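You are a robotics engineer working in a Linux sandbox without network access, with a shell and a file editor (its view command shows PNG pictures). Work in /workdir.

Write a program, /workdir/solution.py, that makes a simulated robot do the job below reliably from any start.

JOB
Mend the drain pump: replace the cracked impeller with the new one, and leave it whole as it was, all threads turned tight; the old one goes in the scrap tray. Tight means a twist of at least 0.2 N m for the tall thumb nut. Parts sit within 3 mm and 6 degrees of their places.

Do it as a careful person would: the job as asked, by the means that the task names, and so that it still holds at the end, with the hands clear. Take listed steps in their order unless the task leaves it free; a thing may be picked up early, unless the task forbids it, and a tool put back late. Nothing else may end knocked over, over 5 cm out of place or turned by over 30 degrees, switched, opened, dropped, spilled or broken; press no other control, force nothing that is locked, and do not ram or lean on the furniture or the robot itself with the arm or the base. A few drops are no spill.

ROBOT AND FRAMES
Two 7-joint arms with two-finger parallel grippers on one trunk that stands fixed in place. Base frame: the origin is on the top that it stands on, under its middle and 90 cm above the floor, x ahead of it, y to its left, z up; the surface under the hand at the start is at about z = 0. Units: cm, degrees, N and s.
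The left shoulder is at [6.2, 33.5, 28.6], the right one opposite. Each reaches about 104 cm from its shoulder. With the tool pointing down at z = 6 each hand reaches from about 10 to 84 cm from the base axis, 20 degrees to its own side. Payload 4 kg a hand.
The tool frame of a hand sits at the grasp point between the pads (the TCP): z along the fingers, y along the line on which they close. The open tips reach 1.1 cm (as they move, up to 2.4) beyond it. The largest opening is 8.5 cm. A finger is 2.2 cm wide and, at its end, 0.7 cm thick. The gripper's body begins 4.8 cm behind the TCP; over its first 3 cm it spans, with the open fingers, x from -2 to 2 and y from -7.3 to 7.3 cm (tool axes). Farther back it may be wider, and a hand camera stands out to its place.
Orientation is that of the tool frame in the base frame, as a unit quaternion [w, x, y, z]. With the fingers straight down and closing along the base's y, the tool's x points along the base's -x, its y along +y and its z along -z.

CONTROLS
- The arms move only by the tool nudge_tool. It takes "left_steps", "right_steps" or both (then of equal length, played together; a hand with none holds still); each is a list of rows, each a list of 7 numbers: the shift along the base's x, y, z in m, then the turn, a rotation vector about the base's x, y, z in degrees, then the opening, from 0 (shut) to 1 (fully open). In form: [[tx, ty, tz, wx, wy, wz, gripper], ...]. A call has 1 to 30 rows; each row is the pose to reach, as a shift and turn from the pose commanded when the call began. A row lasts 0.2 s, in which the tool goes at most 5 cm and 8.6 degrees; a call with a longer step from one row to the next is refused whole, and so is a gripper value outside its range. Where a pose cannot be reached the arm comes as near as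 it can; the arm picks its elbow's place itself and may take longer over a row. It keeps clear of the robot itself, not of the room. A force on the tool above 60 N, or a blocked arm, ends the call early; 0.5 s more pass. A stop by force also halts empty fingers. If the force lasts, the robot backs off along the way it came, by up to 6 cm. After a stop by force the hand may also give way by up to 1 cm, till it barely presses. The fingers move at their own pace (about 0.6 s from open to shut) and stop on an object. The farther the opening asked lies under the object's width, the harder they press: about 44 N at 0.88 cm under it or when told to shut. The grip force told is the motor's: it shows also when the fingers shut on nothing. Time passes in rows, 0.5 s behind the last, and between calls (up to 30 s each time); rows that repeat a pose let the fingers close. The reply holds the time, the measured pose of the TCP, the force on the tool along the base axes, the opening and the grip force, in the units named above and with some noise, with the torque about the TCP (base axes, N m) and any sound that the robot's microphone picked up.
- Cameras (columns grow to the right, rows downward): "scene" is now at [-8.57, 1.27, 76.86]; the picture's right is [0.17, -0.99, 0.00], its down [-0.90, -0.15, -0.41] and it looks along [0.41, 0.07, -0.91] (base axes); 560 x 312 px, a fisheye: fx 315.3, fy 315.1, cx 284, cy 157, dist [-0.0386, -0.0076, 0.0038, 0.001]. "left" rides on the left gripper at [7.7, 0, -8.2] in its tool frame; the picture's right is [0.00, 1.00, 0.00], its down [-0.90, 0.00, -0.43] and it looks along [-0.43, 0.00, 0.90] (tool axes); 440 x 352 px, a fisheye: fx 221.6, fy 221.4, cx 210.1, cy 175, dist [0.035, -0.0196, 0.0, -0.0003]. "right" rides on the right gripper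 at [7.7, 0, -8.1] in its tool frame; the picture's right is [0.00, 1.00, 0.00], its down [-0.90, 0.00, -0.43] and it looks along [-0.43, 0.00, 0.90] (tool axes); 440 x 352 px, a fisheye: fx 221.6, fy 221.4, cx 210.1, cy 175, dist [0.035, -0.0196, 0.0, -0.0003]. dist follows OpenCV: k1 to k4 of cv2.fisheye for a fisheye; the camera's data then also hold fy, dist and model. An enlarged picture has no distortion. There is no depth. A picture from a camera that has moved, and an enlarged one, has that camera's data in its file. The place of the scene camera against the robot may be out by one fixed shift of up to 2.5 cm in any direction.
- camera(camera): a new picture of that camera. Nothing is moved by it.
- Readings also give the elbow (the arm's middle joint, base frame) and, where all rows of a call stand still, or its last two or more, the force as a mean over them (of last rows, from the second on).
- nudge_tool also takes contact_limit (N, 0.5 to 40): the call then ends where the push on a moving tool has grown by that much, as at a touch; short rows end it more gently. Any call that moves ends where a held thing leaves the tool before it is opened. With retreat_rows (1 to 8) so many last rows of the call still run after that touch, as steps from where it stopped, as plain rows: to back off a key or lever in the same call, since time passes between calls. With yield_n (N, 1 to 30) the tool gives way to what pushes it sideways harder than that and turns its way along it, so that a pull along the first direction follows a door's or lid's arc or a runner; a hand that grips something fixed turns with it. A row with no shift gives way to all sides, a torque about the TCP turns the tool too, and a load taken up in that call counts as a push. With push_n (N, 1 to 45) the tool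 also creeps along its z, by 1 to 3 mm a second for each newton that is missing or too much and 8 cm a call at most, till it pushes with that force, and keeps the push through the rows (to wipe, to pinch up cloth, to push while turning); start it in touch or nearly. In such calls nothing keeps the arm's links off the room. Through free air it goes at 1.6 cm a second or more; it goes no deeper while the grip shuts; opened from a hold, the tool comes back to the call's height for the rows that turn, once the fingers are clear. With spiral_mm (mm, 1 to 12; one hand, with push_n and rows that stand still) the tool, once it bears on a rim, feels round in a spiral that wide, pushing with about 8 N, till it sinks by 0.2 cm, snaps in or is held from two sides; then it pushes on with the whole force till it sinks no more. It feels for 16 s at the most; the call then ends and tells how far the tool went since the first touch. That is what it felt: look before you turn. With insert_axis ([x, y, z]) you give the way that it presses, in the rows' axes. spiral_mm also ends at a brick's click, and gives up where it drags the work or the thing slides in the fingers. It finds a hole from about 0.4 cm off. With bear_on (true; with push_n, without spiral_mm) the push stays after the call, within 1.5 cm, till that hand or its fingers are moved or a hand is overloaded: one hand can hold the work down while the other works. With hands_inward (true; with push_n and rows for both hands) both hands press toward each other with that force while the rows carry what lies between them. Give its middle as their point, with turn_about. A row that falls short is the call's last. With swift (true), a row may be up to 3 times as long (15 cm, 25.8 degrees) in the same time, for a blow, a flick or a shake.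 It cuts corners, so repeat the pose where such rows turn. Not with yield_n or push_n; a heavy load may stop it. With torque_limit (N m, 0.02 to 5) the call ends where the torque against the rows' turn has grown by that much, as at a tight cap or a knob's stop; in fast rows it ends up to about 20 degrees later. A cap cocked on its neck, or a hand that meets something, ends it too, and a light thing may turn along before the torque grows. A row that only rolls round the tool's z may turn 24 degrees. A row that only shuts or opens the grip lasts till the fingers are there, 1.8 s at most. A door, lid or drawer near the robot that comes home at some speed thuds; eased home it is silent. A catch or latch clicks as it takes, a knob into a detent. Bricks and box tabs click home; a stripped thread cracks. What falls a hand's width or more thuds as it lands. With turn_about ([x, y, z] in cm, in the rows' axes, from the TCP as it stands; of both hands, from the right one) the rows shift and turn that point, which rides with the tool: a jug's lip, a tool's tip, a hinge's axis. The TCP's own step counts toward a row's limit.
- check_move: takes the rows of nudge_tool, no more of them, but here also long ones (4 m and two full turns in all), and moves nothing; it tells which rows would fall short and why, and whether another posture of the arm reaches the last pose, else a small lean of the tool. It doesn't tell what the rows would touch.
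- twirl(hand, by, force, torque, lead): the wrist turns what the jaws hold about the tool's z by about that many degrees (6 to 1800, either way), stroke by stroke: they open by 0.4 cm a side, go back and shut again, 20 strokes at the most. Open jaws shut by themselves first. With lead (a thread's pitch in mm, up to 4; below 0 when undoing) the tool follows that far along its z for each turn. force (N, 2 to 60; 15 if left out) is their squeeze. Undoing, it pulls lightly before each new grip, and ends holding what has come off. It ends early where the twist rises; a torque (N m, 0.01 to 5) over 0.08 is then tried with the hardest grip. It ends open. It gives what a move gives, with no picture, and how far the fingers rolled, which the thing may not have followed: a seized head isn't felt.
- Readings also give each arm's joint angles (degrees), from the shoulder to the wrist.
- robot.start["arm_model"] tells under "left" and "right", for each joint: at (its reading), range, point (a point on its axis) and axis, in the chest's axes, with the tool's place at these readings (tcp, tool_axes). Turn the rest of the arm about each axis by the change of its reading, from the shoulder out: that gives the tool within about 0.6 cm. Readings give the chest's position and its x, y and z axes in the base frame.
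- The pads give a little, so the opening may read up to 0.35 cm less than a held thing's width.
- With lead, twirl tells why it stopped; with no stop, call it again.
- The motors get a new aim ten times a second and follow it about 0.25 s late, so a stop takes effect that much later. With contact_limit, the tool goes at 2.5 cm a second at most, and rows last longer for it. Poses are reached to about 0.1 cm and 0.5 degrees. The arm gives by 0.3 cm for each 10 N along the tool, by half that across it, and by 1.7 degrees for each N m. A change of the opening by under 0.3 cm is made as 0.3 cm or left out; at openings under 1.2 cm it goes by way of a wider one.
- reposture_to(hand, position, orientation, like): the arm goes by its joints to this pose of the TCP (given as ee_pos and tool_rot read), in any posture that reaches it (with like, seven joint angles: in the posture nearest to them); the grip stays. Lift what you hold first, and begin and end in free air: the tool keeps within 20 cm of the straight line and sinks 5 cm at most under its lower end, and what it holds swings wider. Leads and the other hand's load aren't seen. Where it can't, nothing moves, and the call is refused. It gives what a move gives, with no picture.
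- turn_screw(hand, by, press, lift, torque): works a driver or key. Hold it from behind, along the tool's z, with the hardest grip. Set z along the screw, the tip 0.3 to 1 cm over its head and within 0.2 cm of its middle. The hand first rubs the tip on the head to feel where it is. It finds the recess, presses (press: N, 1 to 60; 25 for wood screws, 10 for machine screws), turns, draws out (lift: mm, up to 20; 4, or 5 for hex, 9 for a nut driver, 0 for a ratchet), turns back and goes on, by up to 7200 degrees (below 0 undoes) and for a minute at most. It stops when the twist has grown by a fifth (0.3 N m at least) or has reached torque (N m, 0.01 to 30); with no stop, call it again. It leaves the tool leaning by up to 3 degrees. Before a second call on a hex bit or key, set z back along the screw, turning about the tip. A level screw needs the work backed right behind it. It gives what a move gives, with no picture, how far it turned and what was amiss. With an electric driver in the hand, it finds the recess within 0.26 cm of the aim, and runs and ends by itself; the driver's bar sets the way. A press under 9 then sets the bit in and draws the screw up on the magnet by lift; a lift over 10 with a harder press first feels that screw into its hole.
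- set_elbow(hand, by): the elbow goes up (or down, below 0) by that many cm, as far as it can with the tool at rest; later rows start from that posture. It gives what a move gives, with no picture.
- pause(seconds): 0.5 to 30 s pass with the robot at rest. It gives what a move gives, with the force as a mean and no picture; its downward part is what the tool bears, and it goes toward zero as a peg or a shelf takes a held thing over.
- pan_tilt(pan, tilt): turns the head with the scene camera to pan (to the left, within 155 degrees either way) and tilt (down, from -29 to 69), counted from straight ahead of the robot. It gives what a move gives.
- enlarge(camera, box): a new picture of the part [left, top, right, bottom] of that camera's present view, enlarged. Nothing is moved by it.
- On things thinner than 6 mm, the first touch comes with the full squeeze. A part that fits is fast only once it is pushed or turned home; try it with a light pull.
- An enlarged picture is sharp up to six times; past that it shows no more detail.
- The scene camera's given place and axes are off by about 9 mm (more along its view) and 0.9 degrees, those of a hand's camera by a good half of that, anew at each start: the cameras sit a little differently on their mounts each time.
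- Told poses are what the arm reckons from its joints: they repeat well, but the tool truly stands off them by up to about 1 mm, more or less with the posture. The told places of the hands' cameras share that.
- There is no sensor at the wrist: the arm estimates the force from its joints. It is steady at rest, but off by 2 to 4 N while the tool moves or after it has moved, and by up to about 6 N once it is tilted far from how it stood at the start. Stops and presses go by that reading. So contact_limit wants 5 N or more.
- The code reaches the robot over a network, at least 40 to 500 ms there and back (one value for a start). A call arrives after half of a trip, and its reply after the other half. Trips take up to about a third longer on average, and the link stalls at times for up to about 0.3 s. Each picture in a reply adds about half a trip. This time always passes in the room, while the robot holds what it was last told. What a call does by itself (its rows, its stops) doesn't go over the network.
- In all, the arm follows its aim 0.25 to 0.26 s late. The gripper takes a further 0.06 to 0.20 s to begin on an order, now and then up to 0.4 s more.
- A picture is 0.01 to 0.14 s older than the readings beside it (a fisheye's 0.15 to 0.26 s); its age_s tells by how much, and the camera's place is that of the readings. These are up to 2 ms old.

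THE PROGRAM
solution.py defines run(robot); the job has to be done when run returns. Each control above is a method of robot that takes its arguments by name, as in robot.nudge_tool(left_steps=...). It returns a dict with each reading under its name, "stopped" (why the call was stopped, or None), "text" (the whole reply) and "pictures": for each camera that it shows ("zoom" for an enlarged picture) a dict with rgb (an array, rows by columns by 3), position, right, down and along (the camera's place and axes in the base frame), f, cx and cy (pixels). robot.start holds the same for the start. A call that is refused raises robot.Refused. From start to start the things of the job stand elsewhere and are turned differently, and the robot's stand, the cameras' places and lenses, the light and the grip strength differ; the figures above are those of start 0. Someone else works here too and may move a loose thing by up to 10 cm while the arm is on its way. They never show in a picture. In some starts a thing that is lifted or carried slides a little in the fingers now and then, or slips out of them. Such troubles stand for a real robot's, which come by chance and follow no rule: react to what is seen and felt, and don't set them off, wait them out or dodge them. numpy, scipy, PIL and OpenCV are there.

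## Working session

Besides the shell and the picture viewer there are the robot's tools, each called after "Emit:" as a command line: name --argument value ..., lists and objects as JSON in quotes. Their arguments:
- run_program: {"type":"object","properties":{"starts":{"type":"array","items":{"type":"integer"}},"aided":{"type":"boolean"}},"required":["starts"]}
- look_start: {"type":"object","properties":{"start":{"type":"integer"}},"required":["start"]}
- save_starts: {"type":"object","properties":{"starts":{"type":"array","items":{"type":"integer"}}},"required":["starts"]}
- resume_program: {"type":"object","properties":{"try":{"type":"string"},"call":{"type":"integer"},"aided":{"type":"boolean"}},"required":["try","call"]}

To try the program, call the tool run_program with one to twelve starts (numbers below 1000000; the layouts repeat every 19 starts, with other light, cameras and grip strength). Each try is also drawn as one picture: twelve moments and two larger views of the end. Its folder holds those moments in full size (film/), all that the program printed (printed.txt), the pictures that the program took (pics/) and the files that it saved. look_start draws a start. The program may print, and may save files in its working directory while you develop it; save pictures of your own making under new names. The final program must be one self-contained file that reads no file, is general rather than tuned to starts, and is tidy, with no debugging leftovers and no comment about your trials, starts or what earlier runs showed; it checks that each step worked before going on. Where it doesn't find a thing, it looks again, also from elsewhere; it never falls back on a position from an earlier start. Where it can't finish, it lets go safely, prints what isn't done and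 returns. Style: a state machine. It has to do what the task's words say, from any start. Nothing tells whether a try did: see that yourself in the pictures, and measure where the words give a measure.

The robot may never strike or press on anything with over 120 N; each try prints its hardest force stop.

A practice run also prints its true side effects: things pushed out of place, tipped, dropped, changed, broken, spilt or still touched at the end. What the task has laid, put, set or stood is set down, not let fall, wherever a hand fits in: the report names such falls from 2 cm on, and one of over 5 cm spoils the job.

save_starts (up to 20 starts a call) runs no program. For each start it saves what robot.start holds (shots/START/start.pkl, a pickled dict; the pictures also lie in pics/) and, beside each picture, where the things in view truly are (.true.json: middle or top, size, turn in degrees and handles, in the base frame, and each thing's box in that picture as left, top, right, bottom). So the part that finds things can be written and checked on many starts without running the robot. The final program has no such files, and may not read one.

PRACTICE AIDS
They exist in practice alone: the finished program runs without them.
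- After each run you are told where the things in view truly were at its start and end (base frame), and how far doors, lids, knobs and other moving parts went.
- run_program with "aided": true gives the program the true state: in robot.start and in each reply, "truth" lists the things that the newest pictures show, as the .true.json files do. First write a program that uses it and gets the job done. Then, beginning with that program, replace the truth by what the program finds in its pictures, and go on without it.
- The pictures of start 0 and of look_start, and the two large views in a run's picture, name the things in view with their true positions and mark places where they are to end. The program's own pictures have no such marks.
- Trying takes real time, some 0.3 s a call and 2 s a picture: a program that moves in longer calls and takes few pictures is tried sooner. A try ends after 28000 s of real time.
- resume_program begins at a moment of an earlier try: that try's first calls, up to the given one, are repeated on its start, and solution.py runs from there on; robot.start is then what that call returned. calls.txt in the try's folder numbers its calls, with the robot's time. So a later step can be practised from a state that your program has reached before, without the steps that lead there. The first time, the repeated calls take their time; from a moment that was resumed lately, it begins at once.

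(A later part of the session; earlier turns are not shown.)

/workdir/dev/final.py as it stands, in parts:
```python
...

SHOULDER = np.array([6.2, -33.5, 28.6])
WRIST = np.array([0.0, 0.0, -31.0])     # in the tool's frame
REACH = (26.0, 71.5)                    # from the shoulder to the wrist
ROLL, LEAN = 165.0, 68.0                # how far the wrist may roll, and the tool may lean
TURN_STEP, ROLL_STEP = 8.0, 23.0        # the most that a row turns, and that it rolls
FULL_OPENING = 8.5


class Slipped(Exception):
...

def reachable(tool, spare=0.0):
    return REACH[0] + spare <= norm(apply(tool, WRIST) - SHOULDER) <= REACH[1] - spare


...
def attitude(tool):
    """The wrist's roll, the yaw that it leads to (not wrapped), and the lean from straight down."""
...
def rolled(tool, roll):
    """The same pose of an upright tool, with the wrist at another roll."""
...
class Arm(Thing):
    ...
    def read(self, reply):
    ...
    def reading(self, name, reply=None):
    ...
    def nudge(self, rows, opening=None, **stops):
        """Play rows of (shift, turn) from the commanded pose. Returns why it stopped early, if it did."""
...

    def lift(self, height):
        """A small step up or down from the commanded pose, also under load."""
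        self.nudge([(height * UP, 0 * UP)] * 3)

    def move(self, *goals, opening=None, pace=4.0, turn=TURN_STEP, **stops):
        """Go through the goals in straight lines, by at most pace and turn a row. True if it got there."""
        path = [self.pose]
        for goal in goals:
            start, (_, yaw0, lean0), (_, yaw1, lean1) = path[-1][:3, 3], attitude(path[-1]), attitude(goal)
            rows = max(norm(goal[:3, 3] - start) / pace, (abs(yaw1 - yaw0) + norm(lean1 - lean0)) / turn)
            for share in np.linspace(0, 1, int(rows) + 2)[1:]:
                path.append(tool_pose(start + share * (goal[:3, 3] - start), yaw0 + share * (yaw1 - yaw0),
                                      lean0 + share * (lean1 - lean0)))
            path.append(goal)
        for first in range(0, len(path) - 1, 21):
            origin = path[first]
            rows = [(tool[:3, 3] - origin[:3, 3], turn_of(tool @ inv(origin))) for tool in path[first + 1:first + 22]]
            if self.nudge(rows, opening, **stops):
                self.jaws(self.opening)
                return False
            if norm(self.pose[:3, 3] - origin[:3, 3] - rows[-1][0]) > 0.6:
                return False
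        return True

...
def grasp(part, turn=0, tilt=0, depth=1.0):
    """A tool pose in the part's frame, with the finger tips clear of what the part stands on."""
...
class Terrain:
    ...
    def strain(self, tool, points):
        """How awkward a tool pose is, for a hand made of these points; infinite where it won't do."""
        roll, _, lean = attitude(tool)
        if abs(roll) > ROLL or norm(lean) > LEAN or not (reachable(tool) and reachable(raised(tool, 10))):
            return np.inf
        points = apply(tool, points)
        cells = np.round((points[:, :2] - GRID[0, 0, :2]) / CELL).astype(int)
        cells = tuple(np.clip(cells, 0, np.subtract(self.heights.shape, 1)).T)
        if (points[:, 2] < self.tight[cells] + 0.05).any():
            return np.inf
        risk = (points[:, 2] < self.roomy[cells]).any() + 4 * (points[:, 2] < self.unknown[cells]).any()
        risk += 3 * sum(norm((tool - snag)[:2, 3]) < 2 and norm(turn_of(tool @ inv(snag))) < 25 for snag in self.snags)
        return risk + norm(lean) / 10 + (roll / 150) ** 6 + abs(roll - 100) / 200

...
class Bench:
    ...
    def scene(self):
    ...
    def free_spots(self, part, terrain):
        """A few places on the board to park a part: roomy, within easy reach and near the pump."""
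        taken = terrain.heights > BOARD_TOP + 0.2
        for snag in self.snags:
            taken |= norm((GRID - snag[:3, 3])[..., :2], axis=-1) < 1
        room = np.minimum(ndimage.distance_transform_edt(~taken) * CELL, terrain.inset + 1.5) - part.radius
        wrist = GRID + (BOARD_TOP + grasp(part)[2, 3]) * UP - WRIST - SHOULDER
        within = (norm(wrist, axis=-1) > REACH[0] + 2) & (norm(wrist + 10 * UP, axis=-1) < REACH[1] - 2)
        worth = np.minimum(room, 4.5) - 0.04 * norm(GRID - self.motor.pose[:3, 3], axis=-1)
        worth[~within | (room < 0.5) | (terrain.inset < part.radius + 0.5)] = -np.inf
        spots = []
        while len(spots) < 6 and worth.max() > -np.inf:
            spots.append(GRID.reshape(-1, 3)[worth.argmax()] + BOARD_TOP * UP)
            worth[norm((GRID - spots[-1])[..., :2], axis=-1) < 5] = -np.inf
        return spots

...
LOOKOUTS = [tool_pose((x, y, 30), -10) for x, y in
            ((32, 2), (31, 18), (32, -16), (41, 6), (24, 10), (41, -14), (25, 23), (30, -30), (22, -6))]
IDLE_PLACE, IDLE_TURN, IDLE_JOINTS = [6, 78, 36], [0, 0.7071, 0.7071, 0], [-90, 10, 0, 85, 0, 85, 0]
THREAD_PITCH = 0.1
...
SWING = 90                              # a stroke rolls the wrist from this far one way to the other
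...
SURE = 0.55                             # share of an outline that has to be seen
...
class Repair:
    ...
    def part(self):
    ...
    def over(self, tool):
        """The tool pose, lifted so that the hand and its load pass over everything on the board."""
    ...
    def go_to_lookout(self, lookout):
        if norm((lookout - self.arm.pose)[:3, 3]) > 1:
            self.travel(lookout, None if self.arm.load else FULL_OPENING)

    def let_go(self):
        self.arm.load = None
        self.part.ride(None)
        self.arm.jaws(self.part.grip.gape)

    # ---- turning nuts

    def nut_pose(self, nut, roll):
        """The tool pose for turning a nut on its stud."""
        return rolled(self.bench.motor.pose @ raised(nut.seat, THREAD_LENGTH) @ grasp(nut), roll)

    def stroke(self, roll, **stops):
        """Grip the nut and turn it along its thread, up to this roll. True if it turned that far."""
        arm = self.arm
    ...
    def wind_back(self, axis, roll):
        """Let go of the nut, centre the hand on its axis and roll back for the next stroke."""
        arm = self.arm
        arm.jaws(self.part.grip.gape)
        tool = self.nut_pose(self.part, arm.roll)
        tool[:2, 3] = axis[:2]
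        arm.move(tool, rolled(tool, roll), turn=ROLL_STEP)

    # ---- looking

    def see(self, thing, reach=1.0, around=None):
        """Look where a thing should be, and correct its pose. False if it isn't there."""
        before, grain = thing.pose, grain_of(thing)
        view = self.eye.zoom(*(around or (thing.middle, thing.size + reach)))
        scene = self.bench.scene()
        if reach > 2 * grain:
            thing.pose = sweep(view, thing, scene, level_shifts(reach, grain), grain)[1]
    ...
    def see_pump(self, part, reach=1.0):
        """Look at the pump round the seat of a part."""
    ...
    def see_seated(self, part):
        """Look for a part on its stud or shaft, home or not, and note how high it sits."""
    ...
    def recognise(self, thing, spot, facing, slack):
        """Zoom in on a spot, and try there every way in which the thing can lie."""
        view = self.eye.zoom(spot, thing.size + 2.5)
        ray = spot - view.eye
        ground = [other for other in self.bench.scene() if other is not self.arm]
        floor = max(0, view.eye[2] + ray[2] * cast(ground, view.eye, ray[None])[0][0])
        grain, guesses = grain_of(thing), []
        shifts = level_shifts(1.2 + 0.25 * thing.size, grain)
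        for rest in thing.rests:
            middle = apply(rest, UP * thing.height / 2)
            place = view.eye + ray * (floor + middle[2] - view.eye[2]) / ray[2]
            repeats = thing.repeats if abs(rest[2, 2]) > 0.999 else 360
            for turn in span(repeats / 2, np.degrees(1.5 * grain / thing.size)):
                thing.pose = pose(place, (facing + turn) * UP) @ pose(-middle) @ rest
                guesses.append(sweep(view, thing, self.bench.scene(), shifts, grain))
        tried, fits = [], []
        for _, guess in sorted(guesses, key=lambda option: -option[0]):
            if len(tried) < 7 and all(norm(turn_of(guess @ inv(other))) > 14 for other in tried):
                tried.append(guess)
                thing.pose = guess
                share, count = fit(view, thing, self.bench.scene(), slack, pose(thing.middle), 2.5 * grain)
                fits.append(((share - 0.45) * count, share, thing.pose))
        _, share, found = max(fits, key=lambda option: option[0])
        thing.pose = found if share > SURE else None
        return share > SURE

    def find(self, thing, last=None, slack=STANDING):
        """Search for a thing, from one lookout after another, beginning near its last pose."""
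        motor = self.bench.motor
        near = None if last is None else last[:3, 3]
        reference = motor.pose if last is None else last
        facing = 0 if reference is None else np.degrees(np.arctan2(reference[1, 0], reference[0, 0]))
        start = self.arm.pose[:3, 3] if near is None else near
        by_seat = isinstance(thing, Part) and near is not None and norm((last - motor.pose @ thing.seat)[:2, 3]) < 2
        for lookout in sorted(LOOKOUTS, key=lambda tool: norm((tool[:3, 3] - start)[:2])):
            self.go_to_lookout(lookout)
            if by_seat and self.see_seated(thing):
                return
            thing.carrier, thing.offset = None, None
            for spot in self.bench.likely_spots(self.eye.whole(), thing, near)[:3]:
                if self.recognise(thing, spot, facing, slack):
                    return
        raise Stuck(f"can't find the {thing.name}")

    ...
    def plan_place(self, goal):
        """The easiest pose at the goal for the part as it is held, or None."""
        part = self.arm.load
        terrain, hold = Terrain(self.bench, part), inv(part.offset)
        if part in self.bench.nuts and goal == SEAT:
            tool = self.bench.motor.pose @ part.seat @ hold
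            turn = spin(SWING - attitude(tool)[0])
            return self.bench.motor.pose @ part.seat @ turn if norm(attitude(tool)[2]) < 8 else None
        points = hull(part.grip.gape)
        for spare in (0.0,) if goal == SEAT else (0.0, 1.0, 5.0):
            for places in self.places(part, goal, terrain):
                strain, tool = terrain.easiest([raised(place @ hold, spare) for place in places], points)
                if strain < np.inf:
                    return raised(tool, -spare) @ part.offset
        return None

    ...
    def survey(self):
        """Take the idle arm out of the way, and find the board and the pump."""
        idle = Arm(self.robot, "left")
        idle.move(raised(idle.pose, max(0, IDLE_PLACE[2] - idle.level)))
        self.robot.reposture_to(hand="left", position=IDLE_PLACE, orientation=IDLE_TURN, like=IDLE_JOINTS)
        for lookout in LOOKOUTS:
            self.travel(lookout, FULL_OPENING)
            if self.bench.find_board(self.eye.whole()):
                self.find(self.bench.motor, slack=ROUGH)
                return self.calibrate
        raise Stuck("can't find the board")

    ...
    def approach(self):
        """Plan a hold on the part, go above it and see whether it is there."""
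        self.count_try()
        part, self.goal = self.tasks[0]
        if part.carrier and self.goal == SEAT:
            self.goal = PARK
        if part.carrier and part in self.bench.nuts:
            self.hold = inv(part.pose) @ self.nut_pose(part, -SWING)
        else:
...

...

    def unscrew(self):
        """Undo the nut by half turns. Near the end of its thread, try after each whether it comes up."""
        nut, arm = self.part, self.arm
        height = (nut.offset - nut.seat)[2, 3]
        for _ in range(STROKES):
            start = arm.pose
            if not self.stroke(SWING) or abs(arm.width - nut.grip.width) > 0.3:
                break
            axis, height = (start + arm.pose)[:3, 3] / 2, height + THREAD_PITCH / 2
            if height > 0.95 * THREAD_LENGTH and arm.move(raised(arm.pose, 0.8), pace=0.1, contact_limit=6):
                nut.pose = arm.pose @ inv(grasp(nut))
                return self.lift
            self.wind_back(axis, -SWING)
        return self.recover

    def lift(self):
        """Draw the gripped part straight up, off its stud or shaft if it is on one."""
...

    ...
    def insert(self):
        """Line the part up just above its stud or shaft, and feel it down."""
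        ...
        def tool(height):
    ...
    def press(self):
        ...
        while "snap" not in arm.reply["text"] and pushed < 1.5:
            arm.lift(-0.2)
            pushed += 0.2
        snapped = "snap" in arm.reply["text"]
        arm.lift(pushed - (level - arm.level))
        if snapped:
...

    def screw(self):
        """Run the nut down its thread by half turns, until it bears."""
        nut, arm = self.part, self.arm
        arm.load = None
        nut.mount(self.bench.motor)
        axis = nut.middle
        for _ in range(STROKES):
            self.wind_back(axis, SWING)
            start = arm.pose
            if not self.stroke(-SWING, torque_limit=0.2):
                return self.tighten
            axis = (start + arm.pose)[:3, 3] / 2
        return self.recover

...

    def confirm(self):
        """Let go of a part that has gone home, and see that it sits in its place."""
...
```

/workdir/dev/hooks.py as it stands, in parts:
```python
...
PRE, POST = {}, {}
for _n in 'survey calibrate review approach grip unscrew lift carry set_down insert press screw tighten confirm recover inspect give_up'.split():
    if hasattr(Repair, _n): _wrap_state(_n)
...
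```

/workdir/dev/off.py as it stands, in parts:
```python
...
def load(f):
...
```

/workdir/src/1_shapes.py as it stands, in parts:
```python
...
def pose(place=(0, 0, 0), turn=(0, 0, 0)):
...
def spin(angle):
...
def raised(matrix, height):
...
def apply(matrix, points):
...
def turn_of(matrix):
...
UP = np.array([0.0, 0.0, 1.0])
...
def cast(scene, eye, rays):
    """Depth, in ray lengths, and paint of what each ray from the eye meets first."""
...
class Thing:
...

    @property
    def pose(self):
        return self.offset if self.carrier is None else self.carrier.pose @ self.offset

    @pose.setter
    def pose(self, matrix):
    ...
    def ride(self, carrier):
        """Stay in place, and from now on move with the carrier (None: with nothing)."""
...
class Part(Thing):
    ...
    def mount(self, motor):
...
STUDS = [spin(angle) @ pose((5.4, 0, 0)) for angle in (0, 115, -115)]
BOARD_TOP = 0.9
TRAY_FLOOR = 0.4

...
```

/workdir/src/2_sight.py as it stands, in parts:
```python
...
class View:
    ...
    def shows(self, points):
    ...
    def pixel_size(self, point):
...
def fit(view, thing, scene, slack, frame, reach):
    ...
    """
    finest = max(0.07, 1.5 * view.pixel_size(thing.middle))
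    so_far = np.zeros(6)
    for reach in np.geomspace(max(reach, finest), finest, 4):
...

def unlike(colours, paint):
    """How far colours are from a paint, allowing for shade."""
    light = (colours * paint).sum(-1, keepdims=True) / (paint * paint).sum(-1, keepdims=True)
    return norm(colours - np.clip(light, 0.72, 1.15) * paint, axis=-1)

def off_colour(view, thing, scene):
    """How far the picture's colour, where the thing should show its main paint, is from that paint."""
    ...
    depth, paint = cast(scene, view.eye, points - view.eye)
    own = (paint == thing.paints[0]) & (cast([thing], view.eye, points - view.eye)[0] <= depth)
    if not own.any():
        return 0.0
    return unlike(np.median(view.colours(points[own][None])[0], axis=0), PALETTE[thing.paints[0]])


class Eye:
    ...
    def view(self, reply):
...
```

View /workdir/v/m1.png

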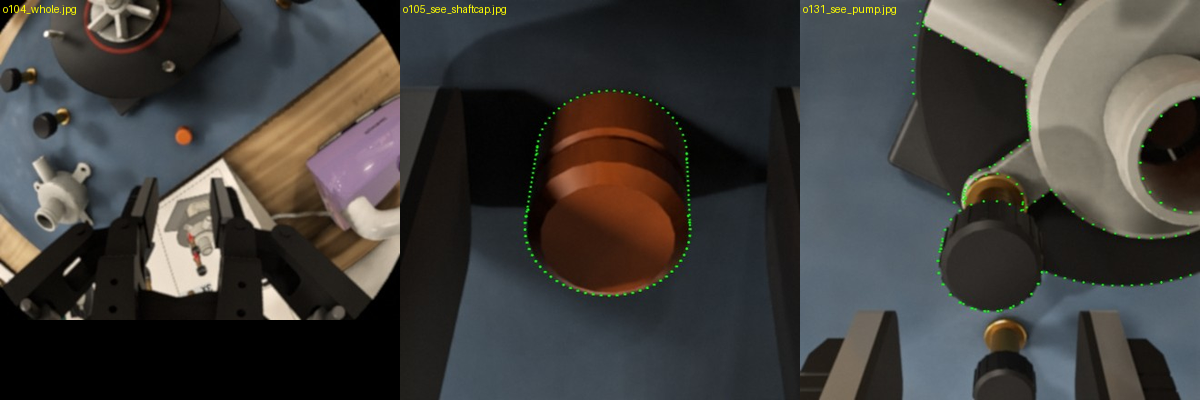

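```bash
cd /workdir; cat > tools/ed.py <<'EOF'
def sub(f,a,b):
    f='/workdir/src/'+f; s=open(f).read(); assert s.count(a)==1,(f,s.count(a),a); open(f,'w').write(s.replace(a,b))
def between(f,a,z,b):
    f='/workdir/src/'+f; s=open(f).read(); i=s.index(a); j=s.index(z,i); open(f,'w').write(s[:i]+b+s[j:])
EOF
cp -r src src_v2; python3 - <<'EOF'
import sys; sys.path.insert(0,'tools')
from ed import *
sub('2_sight.py','''def unlike(colours, paint):''','''def unlike(colours, paint, darkest=0.72):''')
sub('2_sight.py','np.clip(light, 0.72, 1.15)','np.clip(light, darkest, 1.15)')
sub('2_sight.py','''(cast([thing], view.eye, points - view.eye)[0] <= depth)
''','''(cast([thing], view.eye, points - view.eye)[0] <= depth) & view.shows(points)
''')
sub('2_sight.py','''PALETTE[thing.paints[0]])

''','''PALETTE[thing.paints[0]], 0.55)

''')
sub('2_sight.py','''    finest = max(0.07, 1.5 * view.pixel_size(thing.middle))
''','''    finest = max(0.07, 1.5 * view.pixel_size(thing.middle), 0.0035 * norm(thing.middle - view.eye))
''')

# ---- arm
sub('3_arm.py','''SHOULDER = np.array([6.2, -33.5, 28.6])
''','''SHOULDER = np.array([6.2, -33.5, 28.6])
IDLE_SHOULDER = SHOULDER * [1, -1, 1]
''')
sub('3_arm.py','''TURN_STEP, ROLL_STEP = 8.0, 23.0        # the most that a row turns, and that it rolls
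''','''TURN_STEP = 8.0                         # the most that a row turns
''')
sub('3_arm.py','''def reachable(tool, spare=0.0):
    return REACH[0] + spare <= norm(apply(tool, WRIST) - SHOULDER) <= REACH[1] - spare
''','''def reachable(tool):
    wrist = apply(tool, WRIST)
    return REACH[0] <= norm(wrist - SHOULDER) <= REACH[1] and norm((wrist - IDLE_SHOULDER)[:2]) > 15
''')
sub('3_arm.py','''    @property
    def roll(self):
        return attitude(self.pose)[0]

''','')
between('3_arm.py','''    def lift(self, height):''','''        path = [self.pose]''','''    def shift(self, way, rows=3):
        """Go by so much from the commanded pose, also under load."""
        self.nudge([(share * way, 0 * UP) for share in np.linspace(0, 1, rows + 1)[1:]] + [(way, 0 * UP)])

    def twirl(self, angle, **limits):
        """Turn the nut between the jaws, clockwise if the angle is above 0. Returns why it stopped early."""
        self.read(self.robot.twirl(hand=self.side, by=angle, lead=float(np.sign(angle)) * THREAD_PITCH, **limits))
        self.opening = self.width - SQUEEZE * (self.reading("finger_force") > 5)
        return self.reply["stopped"] or ""

    def unwind(self):
        """Roll the wrist back to about the middle of its range."""
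        turn = self.reading("joint angles")[6] * self.pose[:3, 2]
        self.nudge([(0 * UP, share * turn) for share in np.linspace(0, 1, 13)[1:]])

    def move(self, *goals, opening=None, pace=4.0, **stops):
        """Go through the goals in straight lines, by at most pace a row. True if it got there."""
''')
sub('3_arm.py','norm(lean1 - lean0)) / turn)','norm(lean1 - lean0)) / TURN_STEP)')
sub('3_arm.py','''FULL_OPENING = 8.5
''','''FULL_OPENING = 8.5
SQUEEZE = 1.2                           # how far under a part's width the jaws are told to go
''')
sub('1_shapes.py','''BOARD_TOP = 0.9
''','''THREAD_PITCH = 1.0                      # mm
THREAD_LENGTH = 0.6
BOARD_TOP = 0.9
''')

# ---- bench
sub('4_bench.py','''        risk += 3 * sum(norm((tool - snag)[:2, 3]) < 2 and norm(turn_of(tool @ inv(snag))) < 25 for snag in self.snags)
''','''        for snag in self.snags:
            if norm((tool - snag)[:2, 3]) < 2:
                risk += 1.5 * (norm(turn_of(tool @ inv(snag))) < 25) + 1.5 * (norm((tool - snag)[:3, 2]) < 0.15)
''')

# ---- job
between('5_job.py','IDLE_PLACE, IDLE_TURN','SURE =','''IDLE_PLACE = np.array([33.0, 55.0, 37.0])   # with the left hand here, its upper arm stands upright
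TIGHT = 0.3                             # N m
''')
between('5_job.py','''    # ---- turning nuts''','''    # ---- looking''','')
sub('5_job.py','''        _, share, found = max(fits, key=lambda option: option[0])
        thing.pose = found if share > SURE else None
        return share > SURE
''','''        _, share, thing.pose = max(fits, key=lambda option: option[0])
        if share > SURE and off_colour(view, thing, self.bench.scene()) < 2.2:
            return True
        thing.pose = None
        return False
''')
between('5_job.py','''        by_seat = isinstance''','''            thing.carrier, thing.offset = None, None''','''        if isinstance(thing, Part) and near is not None and norm((last - motor.pose @ thing.seat)[:2, 3]) < 2:
            self.go_to_lookout(self.over(rolled(motor.pose @ thing.seat @ grasp(thing), 100)))
            if self.see_pump(thing, 2.0) and self.see_seated(thing):
                return
        for lookout in sorted(LOOKOUTS, key=lambda tool: norm((tool[:3, 3] - start)[:2])):
            self.go_to_lookout(lookout)
''')
sub('5_job.py','''            turn = spin(SWING - attitude(tool)[0])''','''            turn = spin(60 - attitude(tool)[0])''')
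sub('5_job.py','''        idle.move(raised(idle.pose, max(0, IDLE_PLACE[2] - idle.level)))
        self.robot.reposture_to(hand="left", position=IDLE_PLACE, orientation=IDLE_TURN, like=IDLE_JOINTS)
''','''        idle.shift((IDLE_PLACE[2] - idle.level) * UP, 6)
        idle.shift(IDLE_PLACE - idle.pose[:3, 3], 12)
''')
sub('5_job.py','''self.hold = inv(part.pose) @ self.nut_pose(part, -SWING)''','''self.hold = inv(part.pose) @ rolled(part.pose @ grasp(part), 60)''')
between('5_job.py','''    def unscrew(self):''','''    def lift(self):''','''    def unscrew(self):
        """Undo the nut until it comes off its thread."""
        nut, arm = self.part, self.arm
        off = any("come off" in arm.twirl(-1200) for _ in range(3))
        if off:
            arm.shift(0.6 * UP)
        arm.unwind()
        if not off:
            return self.recover
        nut.ride(None)
        nut.pose = arm.pose @ inv(grasp(nut))
        return self.lift

''')
sub('5_job.py','arm.lift(-0.2)','arm.shift(-0.2 * UP, 1)')
sub('5_job.py','arm.lift(pushed - (level - arm.level))','arm.shift((pushed - (level - arm.level)) * UP)')
between('5_job.py','''    def screw(self):''','''    def confirm(self):''','''    def screw(self):
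        """Leave the nut on its stud, take it anew with the hand upright, run it down and try it once more."""
        nut, arm, motor = self.part, self.arm, self.bench.motor
        self.let_go()
        nut.mount(motor)
        arm.move(rolled(raised(nut.pose, THREAD_LENGTH) @ grasp(nut), 60))
        down = any("twist" in arm.twirl(1200, torque=TIGHT) for _ in range(3))
        tight = down and "twist" in arm.twirl(60, torque=TIGHT)
        arm.unwind()
        return self.confirm if tight else self.recover

''')
EOF
sed -i 's/lift carry set_down insert press screw tighten/lift carry set_down insert press screw/' dev/hooks.py
tools/mk.sh; cd dev; python3 t5.py | cut -c1-400; python3 -m pyflakes final.py 2>/dev/null
```

```text
1309 dev/final.py
../runs/009_start3/   #11 recognise scrap tray True 0.36/195 0.41/164 0.36/174 0 5.6
../runs/009_start3/   #70 see scrap tray True 0.55/144 at [34.07 61.33  1.4 ] ya 5.0
../runs/009_start5/   #162 recognise scrap tray True 0.51/122 0.51/116 0.59/122  3.6
('pump', False) 80 colour [0.1 0.5 0.6 0.9] share [0.59 0.77 0.9  0.98]
('scrap tray', False) 17 colour [0.1  0.3  0.54 0.6 ] share [0.63 0.74 0.85 0.99]
    [(0.3, 0.99, 44, '0'), (0.1, 0.79, 20, '0'), (0.2, 0.75, 47, '10'), (0.1, 0.95, 45, '17'), (0.1, 0.99, 45, '3'), (0.2, 0.72, 40, '10'), (0.5, 0.79, 37, '17'), (0.4, 0.88, 37, '17'), (0.1, 0.83, 37, '3'), (0.3, 0.78, 37, '3'), (0.2, 0.78, 37, '3'), (0.4, 0.86, 37, '5'), (0.3, 0.85, 36, '5'), (0.1, 0.88, 37, '5'), (0.6, 0.93, 20, '5'), (0.4, 0.96, 24, '5'), (0.6, 0.63, 36, '5')]
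('new impeller', False) 18 colour [0.  0.3 0.6 0.7] share [0.88 0.88 0.94 0.99]
('thumb nut', False) 20 colour [0.1 0.5 0.6 0.6] share [0.84 0.88 0.94 1.  ]
('housing', False) 6 colour [0.1 0.5 0.6 0.6] share [0.83 0.85 0.91 1.  ]
('shaft cap', False) 6 colour [0.2 0.4 0.6 0.7] share [0.67 0.82 1.   1.  ]
('cracked impeller', False) 13 colour [0.1  0.2  0.48 0.5 ] share [0.56 0.67 0.92 0.95]
('scrap tray', True) 3 colour [3.6  5.   5.48 5.6 ] share [0.63 0.63 0.64 0.79]
    [(5.6, 0.79, 57, '3'), (5.0, 0.63, 56, '3'), (3.6, 0.64, 62, '5')]
```

```bash
cd /workdir; grep -H "cracked impeller [TF]" runs/00[789]_*/log.txt | cut -c6-190 | sed 's/log.txt: //'
```

```text
008_start0/ #40 see_load cracked impeller True 0.97/267 at [23.54 30.38 12.01] yaw 41.7 tilt 0.2 | err [-0.16 -0.02 -0.09] true yaw 41 tilt 1 inhand [-0.03 -0.02  2.58] turn [ 
008_start0/ #41 see cracked impeller True 0.90/367 at [23.66 30.03  2.2 ] yaw 39.3 tilt 0.0 | err [-0.14  0.03  0.  ] true yaw 39 tilt 0 cpu 0.1
008_start17/ #40 see_load cracked impeller True 0.45/257 1.00/280 1.00/281 at [ 21.41 -10.27  11.59] yaw 20.8 tilt 0.3 | err [ 0.01 -0.07 -0.01] true yaw 20 tilt 0 inhand [-0.0
008_start17/ #42 see_load cracked impeller True 0.38/278 0.94/311 0.96/311 at [ 33.36 -23.23  11.48] yaw -0.4 tilt 0.5 | err [-0.04 -0.03 -0.02] true yaw -1 tilt 0 inhand [-0.1
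008_start17/ #44 see_load cracked impeller True 1.00/309 at [ 21.28 -10.23  11.92] yaw 20.3 tilt 0.2 | err [-0.02 -0.03 -0.08] true yaw 20 tilt 0 inhand [-0.09 -0.05  3.45] tur
008_start17/ #46 see_load cracked impeller True 0.96/310 at [ 32.71 -22.49  12.02] yaw 0.1 tilt 0.0 | err [ 0.01  0.01 -0.08] true yaw 0 tilt 0 inhand [-0.1  -0.05  3.45] turn 
008_start17/ #48 see_load cracked impeller True 1.00/309 at [ 21.3  -10.19  12.03] yaw 19.7 tilt 0.1 | err [-0.    0.01  0.03] true yaw 19 tilt 1 inhand [-0.09 -0.05  3.45] tur
008_start17/ #50 see_load cracked impeller True 1.00/309 at [18.89 -9.06 12.  ] yaw 20.1 tilt 0.1 | err [-0.01 -0.06  0.  ] true yaw 20 tilt 1 inhand [-0.09 -0.05  3.45] turn [
008_start17/ #52 see_load cracked impeller True 0.95/310 at [ 33.12 -23.1   12.01] yaw -0.1 tilt 0.3 | err [0.02 0.   0.01] true yaw 0 tilt 0 inhand [-0.1  -0.05  3.45] turn [-
008_start17/ #54 recognise cracked impeller True 0.69/350 0.69/344 0.68/348 0.68/350 0.69/354 at [35.12 21.46  1.8 ] yaw 4.2 tilt 0.0 | err [ 0.12 -0.04 -0.  ] true yaw 50 tilt
008_start17/ #55 see cracked impeller True 0.64/353 at [35.05 21.38  1.8 ] yaw 4.9 tilt 0.0 | err [ 0.05 -0.12 -0.  ] true yaw 50 tilt 0 cpu 0.1
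008_start17/ #56 see cracked impeller False 0.54/348 at [35.05 21.38  1.8 ] yaw 4.9 tilt 0.0 | err [ 0.05 -0.12 -0.  ] true yaw 50 tilt 0 cpu 0.1
008_start17/ #57 see cracked impeller True 0.60/356 at [35.01 21.47  1.8 ] yaw 3.8 tilt 0.0 | err [ 0.01 -0.03 -0.  ] true yaw 50 tilt 0 cpu 0.1
008_start17/ #58 see cracked impeller False 0.55/347 at [35.01 21.47  1.8 ] yaw 3.8 tilt 0.0 | err [ 0.01 -0.03 -0.  ] true yaw 50 tilt 0 cpu 0.1
008_start17/ #59 see cracked impeller True 0.65/353 at [35.   21.44  1.8 ] yaw 4.4 tilt 0.0 | err [-0.   -0.06 -0.  ] true yaw 50 tilt 0 cpu 0.2
008_start17/ #60 see cracked impeller False 0.55/347 at [35.   21.44  1.8 ] yaw 4.4 tilt 0.0 | err [-0.   -0.06 -0.  ] true yaw 50 tilt 0 cpu 0.1
008_start17/ #61 see cracked impeller True 0.61/355 at [35.01 21.48  1.8 ] yaw 3.0 tilt 0.0 | err [ 0.01 -0.02  0.  ] true yaw 50 tilt 0 cpu 0.2
008_start17/ #62 see cracked impeller True 0.55/347 at [34.94 21.46  1.8 ] yaw -0.9 tilt 0.0 | err [-0.06 -0.04  0.  ] true yaw 50 tilt 0 cpu 0.1
009_start5/ #76 see_load cracked impeller True 0.95/544 0.95/543 0.95/543 at [24.12 30.25 12.02] yaw -22.4 tilt 0.3 | err [-0.08  0.05  0.02] true yaw -22 tilt 1 inhand [0.05 0
009_start5/ #90 see_load cracked impeller True 0.95/544 0.95/543 0.95/543 at [23.95 30.22 12.  ] yaw -20.6 tilt 0.2 | err [-0.05  0.12  0.  ] true yaw -20 tilt 0 inhand [0.05 0
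009_start5/ #92 see cracked impeller True 0.95/740 at [24.   30.15  2.2 ] yaw -19.7 tilt 0.0 | err [ 0.    0.15 -0.  ] true yaw -19 tilt 0 cpu 0.1
009_start5/ #153 see cracked impeller True 0.93/813 at [24.25 30.18  2.2 ] yaw -19.5 tilt 0.0 | err [ 0.25 -0.02 -0.  ] true yaw -19 tilt 0 cpu 0.2
009_start5/ #163 see cracked impeller True 0.62/814 at [24.06 30.2   2.2 ] yaw -19.7 tilt 0.0 | err [ 0.06  0.   -0.  ] true yaw -19 tilt 0 cpu 0.2
009_start5/ #164 see cracked impeller True 0.56/627 at [23.88 30.25  2.2 ] yaw -19.7 tilt 0.0 | err [-0.12  0.05 -0.  ] true yaw -19 tilt 0 cpu 0.1
009_start5/ #165 see_load cracked impeller True 0.95/541 0.96/546 0.96/546 at [25.62 -3.46 15.78] yaw -39.8 tilt 0.3 | err [-0.08  0.14 -0.02] true yaw -40 tilt 0 inhand [0.   
009_start5/ #167 see cracked impeller True 0.91/809 at [25.61 -3.62  1.8 ] yaw -40.0 tilt 0.0 | err [ 0.11 -0.02 -0.  ] true yaw -40 tilt 0 cpu 0.2
009_start5/ #168 see cracked impeller True 0.90/814 at [25.6  -3.61  1.8 ] yaw -40.0 tilt 0.0 | err [ 0.1  -0.01 -0.  ] true yaw -40 tilt 0 cpu 0.2
009_start5/ #170 see cracked impeller True 0.90/629 at [25.52 -3.55  1.8 ] yaw -39.9 tilt 0.0 | err [0.02 0.05 0.  ] true yaw -40 tilt 0 cpu 0.1
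009_start5/ #171 see_load cracked impeller True 0.95/541 0.96/545 0.96/546 at [25.48 -3.46 15.8 ] yaw -39.9 tilt 0.3 | err [-0.02  0.14  0.  ] true yaw -40 tilt 1 inhand [0.02 
009_start5/ #173 see cracked impeller True 0.91/809 at [25.64 -3.65  1.8 ] yaw -40.4 tilt 0.0 | err [0.04 0.05 0.  ] true yaw -40 tilt 0 cpu 0.2
009_start5/ #174 see cracked impeller True 0.90/811 at [25.66 -3.63  1.8 ] yaw -40.4 tilt 0.0 | err [ 0.06  0.07 -0.  ] true yaw -40 tilt 0 cpu 0.2
009_start5/ #176 see cracked impeller True 0.91/628 at [25.56 -3.58  1.8 ] yaw -40.3 tilt 0.0 | err [-0.04  0.12  0.  ] true yaw -40 tilt 0 cpu 0.1
009_start5/ #177 see_load cracked impeller True 0.96/545 0.96/546 0.96/546 at [25.66 -3.46 15.79] yaw -40.1 tilt 0.1 | err [-0.04  0.14 -0.01] true yaw -40 tilt 0 inhand [0.   
009_start5/ #179 see cracked impeller True 0.89/808 at [25.57 -3.69  1.8 ] yaw -40.4 tilt 0.0 | err [ 0.07  0.01 -0.  ] true yaw -40 tilt 0 cpu 0.1
009_start5/ #180 see cracked impeller True 0.90/814 at [25.58 -3.69  1.8 ] yaw -40.4 tilt 0.0 | err [ 0.08  0.01 -0.  ] true yaw -40 tilt 0 cpu 0.1
009_start5/ #182 see cracked impeller True 0.91/627 at [25.48 -3.61  1.8 ] yaw -40.3 tilt 0.0 | err [-0.02  0.09  0.  ] true yaw -40 tilt 0 cpu 0.1
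009_start5/ #183 see_load cracked impeller True 0.96/538 0.96/544 0.96/544 at [25.54 -3.52 15.81] yaw -40.2 tilt 0.1 | err [0.04 0.08 0.01] true yaw -40 tilt 0 inhand [0.   0.0
009_start5/ #185 see cracked impeller True 0.90/810 at [25.61 -3.71  1.8 ] yaw -40.3 tilt 0.0 | err [ 0.11 -0.01 -0.  ] true yaw -40 tilt 0 cpu 0.1
009_start5/ #186 see cracked impeller True 0.89/811 at [25.61 -3.73  1.8 ] yaw -40.3 tilt 0.0 | err [ 0.11 -0.03 -0.  ] true yaw -40 tilt 0 cpu 0.2
009_start5/ #188 see cracked impeller True 0.91/628 at [25.51 -3.64  1.8 ] yaw -40.2 tilt 0.0 | err [0.01 0.06 0.  ] true yaw -40 tilt 0 cpu 0.1
009_start5/ #189 see_load cracked impeller True 0.96/542 0.96/547 0.96/547 at [25.54 -3.54 15.85] yaw -40.1 tilt 0.3 | err [-0.06  0.06 -0.05] true yaw -40 tilt 1 inhand [-0.01
009_start5/ #191 see cracked impeller True 0.91/809 at [25.61 -3.6   1.8 ] yaw -40.3 tilt 0.0 | err [ 0.11 -0.   -0.  ] true yaw -40 tilt 0 cpu 0.1
009_start5/ #192 see cracked impeller True 0.91/813 at [25.61 -3.61  1.8 ] yaw -40.2 tilt 0.0 | err [ 0.11 -0.01 -0.  ] true yaw -40 tilt 0 cpu 0.2
009_start5/ #194 see cracked impeller True 0.91/631 at [25.48 -3.5   1.8 ] yaw -40.1 tilt 0.0 | err [-0.02  0.1   0.  ] true yaw -40 tilt 0 cpu 0.1
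009_start5/ #195 see_load cracked impeller True 0.96/541 0.95/545 0.95/545 at [25.54 -3.57 15.8 ] yaw -40.0 tilt 0.1 | err [-0.06  0.13  0.  ] true yaw -40 tilt 0 inhand [0.04 
009_start5/ #197 see cracked impeller True 0.90/808 at [25.65 -3.71  1.8 ] yaw -40.3 tilt 0.0 | err [ 0.05 -0.01 -0.  ] true yaw -40 tilt 0 cpu 0.1
009_start5/ #198 see cracked impeller True 0.91/810 at [25.68 -3.72  1.8 ] yaw -40.3 tilt 0.0 | err [ 0.08 -0.02 -0.  ] true yaw -40 tilt 0 cpu 0.2
009_start5/ #200 see cracked impeller True 0.91/630 at [25.57 -3.61  1.8 ] yaw -40.2 tilt 0.0 | err [-0.03  0.09  0.  ] true yaw -40 tilt 0 cpu 0.1
009_start5/ #201 see_load cracked impeller True 0.96/541 0.96/542 0.96/542 at [25.57 -3.55 15.83] yaw -40.0 tilt 0.3 | err [-0.03  0.15  0.03] true yaw -40 tilt 0 inhand [-0.01
009_start5/ #203 see cracked impeller True 0.91/802 at [25.64 -3.71  1.8 ] yaw -40.2 tilt 0.0 | err [ 0.04 -0.01  0.  ] true yaw -40 tilt 0 cpu 0.1
009_start5/ #204 see cracked impeller True 0.90/814 at [25.62 -3.69  1.8 ] yaw -40.2 tilt 0.0 | err [ 0.02  0.01 -0.  ] true yaw -40 tilt 0 cpu 0.1
009_start5/ #206 see cracked impeller False 0.02/615 at [25.62 -3.69  1.8 ] yaw -40.2 tilt 0.0 | err [ 5.72 -2.39 -0.  ] true yaw -40 tilt 0 cpu 0.1
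009_start5/ #209 see cracked impeller False 0.04/865 at [25.62 -3.69  1.8 ] yaw -40.2 tilt 0.0 | err [ 5.72 -2.39 -0.  ] true yaw -40 tilt 0 cpu 0.2
009_start5/ #216 recognise cracked impeller True 0.85/869 0.52/382 0.52/388 0.49/389 0.51/391 0.33/878 0.24/553 at [20.15 -1.21  1.8 ] yaw -39.8 tilt 0.0 | err [ 0.25  0.09 -0.
009_start5/ #217 see cracked impeller True 0.91/816 at [20.   -1.18  1.8 ] yaw -39.9 tilt 0.0 | err [ 0.1   0.12 -0.  ] true yaw -40 tilt 0 cpu 0.1
009_start5/ #218 see cracked impeller True 0.93/617 at [19.88 -1.2   1.8 ] yaw -40.0 tilt 0.0 | err [-0.02  0.1  -0.  ] true yaw -40 tilt 0 cpu 0.1
009_start5/ #219 see_load cracked impeller True 0.93/544 0.93/544 0.93/544 at [24.02 30.49 15.72] yaw -80.1 tilt 0.3 | err [-0.08  0.09  0.02] true yaw -80 tilt 1 inhand [0.02 
009_start5/ #227 see_load cracked impeller True 0.91/544 0.92/544 0.92/544 at [23.98 30.25 15.78] yaw -80.0 tilt 0.2 | err [-0.02  0.05 -0.02] true yaw -80 tilt 0 inhand [0.02 
009_start5/ #229 see cracked impeller True 0.94/807 at [23.78 30.16  2.2 ] yaw -80.2 tilt 0.0 | err [ 0.08  0.06 -0.  ] true yaw -80 tilt 0 cpu 0.1
009_start5/ #231 see cracked impeller True 0.66/808 at [23.96 30.14  2.2 ] yaw -80.0 tilt 0.0 | err [ 0.26  0.04 -0.  ] true yaw -80 tilt 0 cpu 0.1
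```

Emit:
run_program --starts '[3,10,17,12]' --aided true

```text
start 3: the program ran to its end; ended at 1705 s after 400 calls; force stops 0; side effects: none; picture: runs/011_start3/film.png
truly, at the start (base frame, cm): pump motor middle [33.5, 11.0, 5.4], turned -90.0 degrees; new impeller middle [31.5, -20.0, 1.8], turned -90.0 degrees; pump housing middle [33.6, 11.0, 10.4], turned -90.0 degrees; tall thumb nut middle [38.9, 11.0, 9.9], turned -90.0 degrees; tall thumb nut middle [31.2, 15.9, 9.9], turned -90.0 degrees; tall thumb nut middle [31.2, 6.1, 9.9], turned -90.0 degrees; scrap top [28.5, 30.0, 1.3], turned -90.0 degrees; starch trigger middle [45.4, 60.3, 18.1], turned to -0.0 degrees (shut 0.0, open 20.0); stain remover trigger middle [61.5, 59.7, 18.1], turned to -0.0 degrees (shut 0.0, open 20.0); starch spray bottle middle [48.9, 61.0, 11.6], turned -170.0 degrees; iron heat dial middle [62.5, 28.5, 7.9], turned to 0.0 degrees (shut 0.0, open 270.0); leaflet middle [59.0, -12.8, 13.7], turned -90.0 degrees; stain remover spray bottle middle [64.9, 60.9, 11.6], turned -160.0 degrees; blue project board middle [34.5, 11.0, 0.5], turned -90.0 degrees; iron middle [62.5, 30.0, 7.6], turned -90.0 degrees; clothes brush middle [31.0, 61.0, 1.8], turned -176.0 degrees
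truly, at the end (base frame, cm): pump motor middle [33.6, 11.0, 5.4], turned -90.0 degrees; new impeller middle [33.6, 11.0, 8.2], turned -90.0 degrees; pump housing middle [33.7, 11.0, 10.4], turned -90.0 degrees; shaft cap middle [33.6, 11.0, 9.9], turned -89.0 degrees; tall thumb nut middle [39.0, 11.0, 9.9], turned -166.0 degrees; tall thumb nut middle [31.4, 15.9, 9.9], turned -174.0 degrees; tall thumb nut middle [31.3, 6.1, 9.9], turned -138.0 degrees; cracked impeller middle [28.7, 30.0, 2.2], turned -50.0 degrees; scrap top [28.5, 30.0, 1.3], turned -90.0 degrees; starch trigger middle [45.4, 60.3, 18.1], turned to -0.0 degrees (shut 0.0, open 20.0); blue project board middle [34.5, 11.0, 0.5], turned -90.0 degrees; scrap tray middle [28.5, 30.0, 2.3], turned -90.0 degrees; starch spray bottle middle [48.9, 61.0, 11.6], turned -170.0 degrees; stain remover trigger middle [61.5, 59.7, 18.1], turned to -0.0 degrees (shut 0.0, open 20.0); clothes brush middle [31.0, 61.0, 1.8], turned -176.0 degrees; iron heat dial middle [62.5, 28.5, 7.9], turned to 0.0 degrees (shut 0.0, open 270.0)
truly, parts that move: starch trigger turns from 0 (shut) to 20 (open) degrees: -0 at the start, -0 to -0 on the way, -0 at the end; stain remover trigger turns from 0 (shut) to 20 (open) degrees: -0 at the start, -0 to -0 on the way, -0 at the end; iron heat dial turns from 0 (shut) to 270 (open) degrees: 0 at the start, 0 to 0 on the way, 0 at the end; steamer lid turns from 0 (shut) to 95 (open) degrees: -0 at the start, -0 to -0 on the way, -0 at the end

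start 10: the program ran to its end; ended at 1520 s after 594 calls; force stops 0; side effects: none; picture: runs/011_start10/film.png
truly, at the start (base frame, cm): pump motor middle [32.2, 16.5, 5.4], turned -91.0 degrees; new impeller middle [29.9, -14.5, 1.8], turned -91.0 degrees; pump housing middle [32.2, 16.5, 10.4], turned -91.0 degrees; tall thumb nut middle [37.6, 16.4, 9.9], turned -91.0 degrees; tall thumb nut middle [29.9, 21.4, 9.9], turned -91.0 degrees; tall thumb nut middle [29.8, 11.6, 9.9], turned -91.0 degrees; scrap top [27.3, 35.5, 1.3], turned -91.0 degrees; starch trigger middle [45.4, 65.3, 18.1], turned to -0.0 degrees (shut 0.0, open 20.0); starch spray bottle middle [48.9, 66.0, 11.6], turned -170.0 degrees; stain remover trigger middle [61.5, 64.7, 18.1], turned to -0.0 degrees (shut 0.0, open 20.0); leaflet middle [59.0, -7.8, 13.7], turned -90.0 degrees; scrap tray middle [27.3, 35.5, 2.3], turned -91.0 degrees; iron heat dial middle [62.5, 33.5, 7.9], turned to 0.0 degrees (shut 0.0, open 270.0); clothes brush middle [31.0, 66.0, 1.8], turned -176.0 degrees; blue project board middle [33.2, 16.4, 0.5], turned -91.0 degrees; stain remover spray bottle middle [64.9, 65.9, 11.6], turned -160.0 degrees
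truly, at the end (base frame, cm): pump motor middle [32.2, 16.5, 5.4], turned -90.0 degrees; new impeller middle [32.2, 16.4, 8.2], turned -91.0 degrees; pump housing middle [39.4, -7.4, 4.2], turned -110.0 degrees; shaft cap middle [42.9, 12.9, 1.7], turned -180.0 degrees; tall thumb nut middle [32.2, 3.0, 3.2], turned -115.0 degrees; tall thumb nut middle [24.9, 3.3, 3.2], turned -163.0 degrees; tall thumb nut middle [39.8, 3.0, 3.2], turned -77.0 degrees; cracked impeller middle [27.6, 35.6, 2.2], turned -50.0 degrees; scrap top [27.4, 35.5, 1.3], turned -91.0 degrees; starch trigger middle [45.4, 65.3, 18.1], turned to -0.0 degrees (shut 0.0, open 20.0); blue project board middle [33.2, 16.4, 0.5], turned -91.0 degrees; leaflet middle [59.0, -7.8, 13.7], turned -90.0 degrees; iron cord middle [67.2, 6.9, 3.4]; iron plug middle [72.8, 0.0, 17.2], turned -90.0 degrees; iron heat dial middle [62.5, 33.5, 7.9], turned to 0.0 degrees (shut 0.0, open 270.0); starch spray bottle middle [48.9, 66.0, 11.6], turned -170.0 degrees
truly, parts that move: starch trigger turns from 0 (shut) to 20 (open) degrees: -0 at the start, -0 to -0 on the way, -0 at the end; stain remover trigger turns from 0 (shut) to 20 (open) degrees: -0 at the start, -0 to -0 on the way, -0 at the end; iron heat dial turns from 0 (shut) to 270 (open) degrees: 0 at the start, 0 to 0 on the way, 0 at the end; steamer lid turns from 0 (shut) to 95 (open) degrees: -0 at the start, -0 to -0 on the way, -0 at the end
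Stopping: too many tries with the shaft cap
Not done: the shaft cap is not fitted.
Not done: the housing is not fitted.
Not done: the thumb nut 3 is not fitted.
Not done: the thumb nut 2 is not fitted.
Not done: the thumb nut 1 is not fitted.

start 17: the program ran to its end; ended at 1623 s after 362 calls; force stops 0; side effects: none; picture: runs/011_start17/film.png
truly, at the start (base frame, cm): pump motor middle [27.0, 11.5, 5.4], turned -91.0 degrees; new impeller middle [24.4, -19.5, 1.8], turned -91.0 degrees; pump housing middle [27.1, 11.5, 10.4], turned -91.0 degrees; shaft cap middle [27.0, 11.5, 9.9], turned -91.0 degrees; tall thumb nut middle [32.4, 11.4, 9.9], turned -91.0 degrees; tall thumb nut middle [24.8, 16.4, 9.9], turned -91.0 degrees; tall thumb nut middle [24.6, 6.6, 9.9], turned -91.0 degrees; cracked impeller middle [27.0, 11.5, 8.2], turned -91.0 degrees; scrap top [22.3, 30.5, 1.3], turned -91.0 degrees; starch trigger middle [40.4, 60.3, 18.1], turned to -0.0 degrees (shut 0.0, open 20.0); stain remover trigger middle [56.5, 59.7, 18.1], turned to -0.0 degrees (shut 0.0, open 20.0); blue project board middle [28.0, 11.4, 0.5], turned -91.0 degrees; starch spray bottle middle [43.9, 61.0, 11.6], turned -170.0 degrees; leaflet middle [54.0, -12.8, 13.7], turned -90.0 degrees; iron heat dial middle [57.5, 28.5, 7.9], turned to 0.0 degrees (shut 0.0, open 270.0); iron plug middle [67.8, -5.0, 17.2], turned -90.0 degrees
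truly, at the end (base frame, cm): pump motor middle [27.1, 11.4, 5.4], turned -91.0 degrees; new impeller middle [27.1, 11.4, 8.2], turned -91.0 degrees; pump housing middle [27.2, 11.5, 10.4], turned -91.0 degrees; shaft cap middle [27.1, 11.4, 9.9], turned -92.0 degrees; tall thumb nut middle [32.5, 11.3, 9.9], turned -131.0 degrees; tall thumb nut middle [24.9, 16.4, 9.9], turned -116.0 degrees; tall thumb nut middle [24.7, 6.6, 9.9], turned -151.0 degrees; cracked impeller middle [22.5, 30.6, 2.2], turned -51.0 degrees; scrap top [22.3, 30.5, 1.3], turned -91.0 degrees; starch trigger middle [40.4, 60.3, 18.1], turned to -0.0 degrees (shut 0.0, open 20.0); starch spray bottle middle [43.9, 61.0, 11.6], turned -170.0 degrees; blue project board middle [28.0, 11.4, 0.5], turned -91.0 degrees; stain remover trigger middle [56.5, 59.7, 18.1], turned to -0.0 degrees (shut 0.0, open 20.0); scrap tray middle [22.3, 30.5, 2.3], turned -91.0 degrees; iron heat dial middle [57.5, 28.5, 7.9], turned to 0.0 degrees (shut 0.0, open 270.0); clothes brush middle [26.0, 61.0, 1.8], turned -176.0 degrees
truly, parts that move: starch trigger turns from 0 (shut) to 20 (open) degrees: -0 at the start, -0 to -0 on the way, -0 at the end; stain remover trigger turns from 0 (shut) to 20 (open) degrees: -0 at the start, -0 to -0 on the way, -0 at the end; iron heat dial turns from 0 (shut) to 270 (open) degrees: 0 at the start, 0 to 0 on the way, 0 at the end; steamer lid turns from 0 (shut) to 95 (open) degrees: -0 at the start, -0 to -0 on the way, -0 at the end; steamer switch turns from 0 (shut) to 50 (open) degrees: -0 at the start, -0 to -0 on the way, -0 at the end

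start 12: the program ran to its end; ended at 1669 s after 372 calls; force stops 0; side effects: none; picture: runs/011_start12/film.png
truly, at the start (base frame, cm): pump motor middle [33.5, 11.0, 5.4], turned -90.0 degrees; new impeller middle [31.5, -20.0, 1.8], turned -90.0 degrees; pump housing middle [33.6, 11.0, 10.4], turned -90.0 degrees; shaft cap middle [33.5, 11.0, 9.9], turned -90.0 degrees; tall thumb nut middle [38.9, 11.0, 9.9], turned -90.0 degrees; tall thumb nut middle [31.2, 15.9, 9.9], turned -90.0 degrees; tall thumb nut middle [31.2, 6.1, 9.9], turned -90.0 degrees; cracked impeller middle [33.5, 11.0, 8.2], turned -90.0 degrees; scrap top [28.5, 30.0, 1.3], turned -90.0 degrees; blue project board middle [34.5, 11.0, 0.5], turned -90.0 degrees; starch trigger middle [45.4, 60.3, 18.1], turned to -0.0 degrees (shut 0.0, open 20.0); leaflet middle [59.0, -12.8, 13.7], turned -90.0 degrees; iron heat dial middle [62.5, 28.5, 7.9], turned to 0.0 degrees (shut 0.0, open 270.0); scrap tray middle [28.5, 30.0, 2.3], turned -90.0 degrees; stain remover trigger middle [61.5, 59.7, 18.1], turned to -0.0 degrees (shut 0.0, open 20.0); starch spray bottle middle [48.9, 61.0, 11.6], turned -170.0 degrees
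truly, at the end (base frame, cm): pump motor middle [33.6, 11.0, 5.4], turned -90.0 degrees; new impeller middle [33.6, 11.0, 8.2], turned -91.0 degrees; pump housing middle [33.7, 11.1, 10.4], turned -91.0 degrees; shaft cap middle [33.6, 11.0, 9.9], turned -90.0 degrees; tall thumb nut middle [39.0, 11.0, 9.9], turned -163.0 degrees; tall thumb nut middle [31.4, 15.9, 9.9], turned -125.0 degrees; tall thumb nut middle [31.3, 6.1, 9.9], turned -107.0 degrees; cracked impeller middle [28.7, 30.1, 2.2], turned -50.0 degrees; scrap top [28.5, 30.0, 1.3], turned -90.0 degrees; starch trigger middle [45.4, 60.3, 18.1], turned to -0.0 degrees (shut 0.0, open 20.0); blue project board middle [34.5, 11.0, 0.5], turned -90.0 degrees; scrap tray middle [28.5, 30.0, 2.3], turned -90.0 degrees; starch spray bottle middle [48.9, 61.0, 11.6], turned -170.0 degrees; stain remover trigger middle [61.5, 59.7, 18.1], turned to -0.0 degrees (shut 0.0, open 20.0); clothes brush middle [31.0, 61.0, 1.8], turned -176.0 degrees; iron heat dial middle [62.5, 28.5, 7.9], turned to 0.0 degrees (shut 0.0, open 270.0)
truly, parts that move: starch trigger turns from 0 (shut) to 20 (open) degrees: -0 at the start, -0 to -0 on the way, -0 at the end; iron heat dial turns from 0 (shut) to 270 (open) degrees: 0 at the start, 0 to 0 on the way, 0 at the end; stain remover trigger turns from 0 (shut) to 20 (open) degrees: -0 at the start, -0 to -0 on the way, -0 at the end; steamer lid turns from 0 (shut) to 95 (open) degrees: -0 at the start, -0 to -0 on the way, -0 at the end
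```

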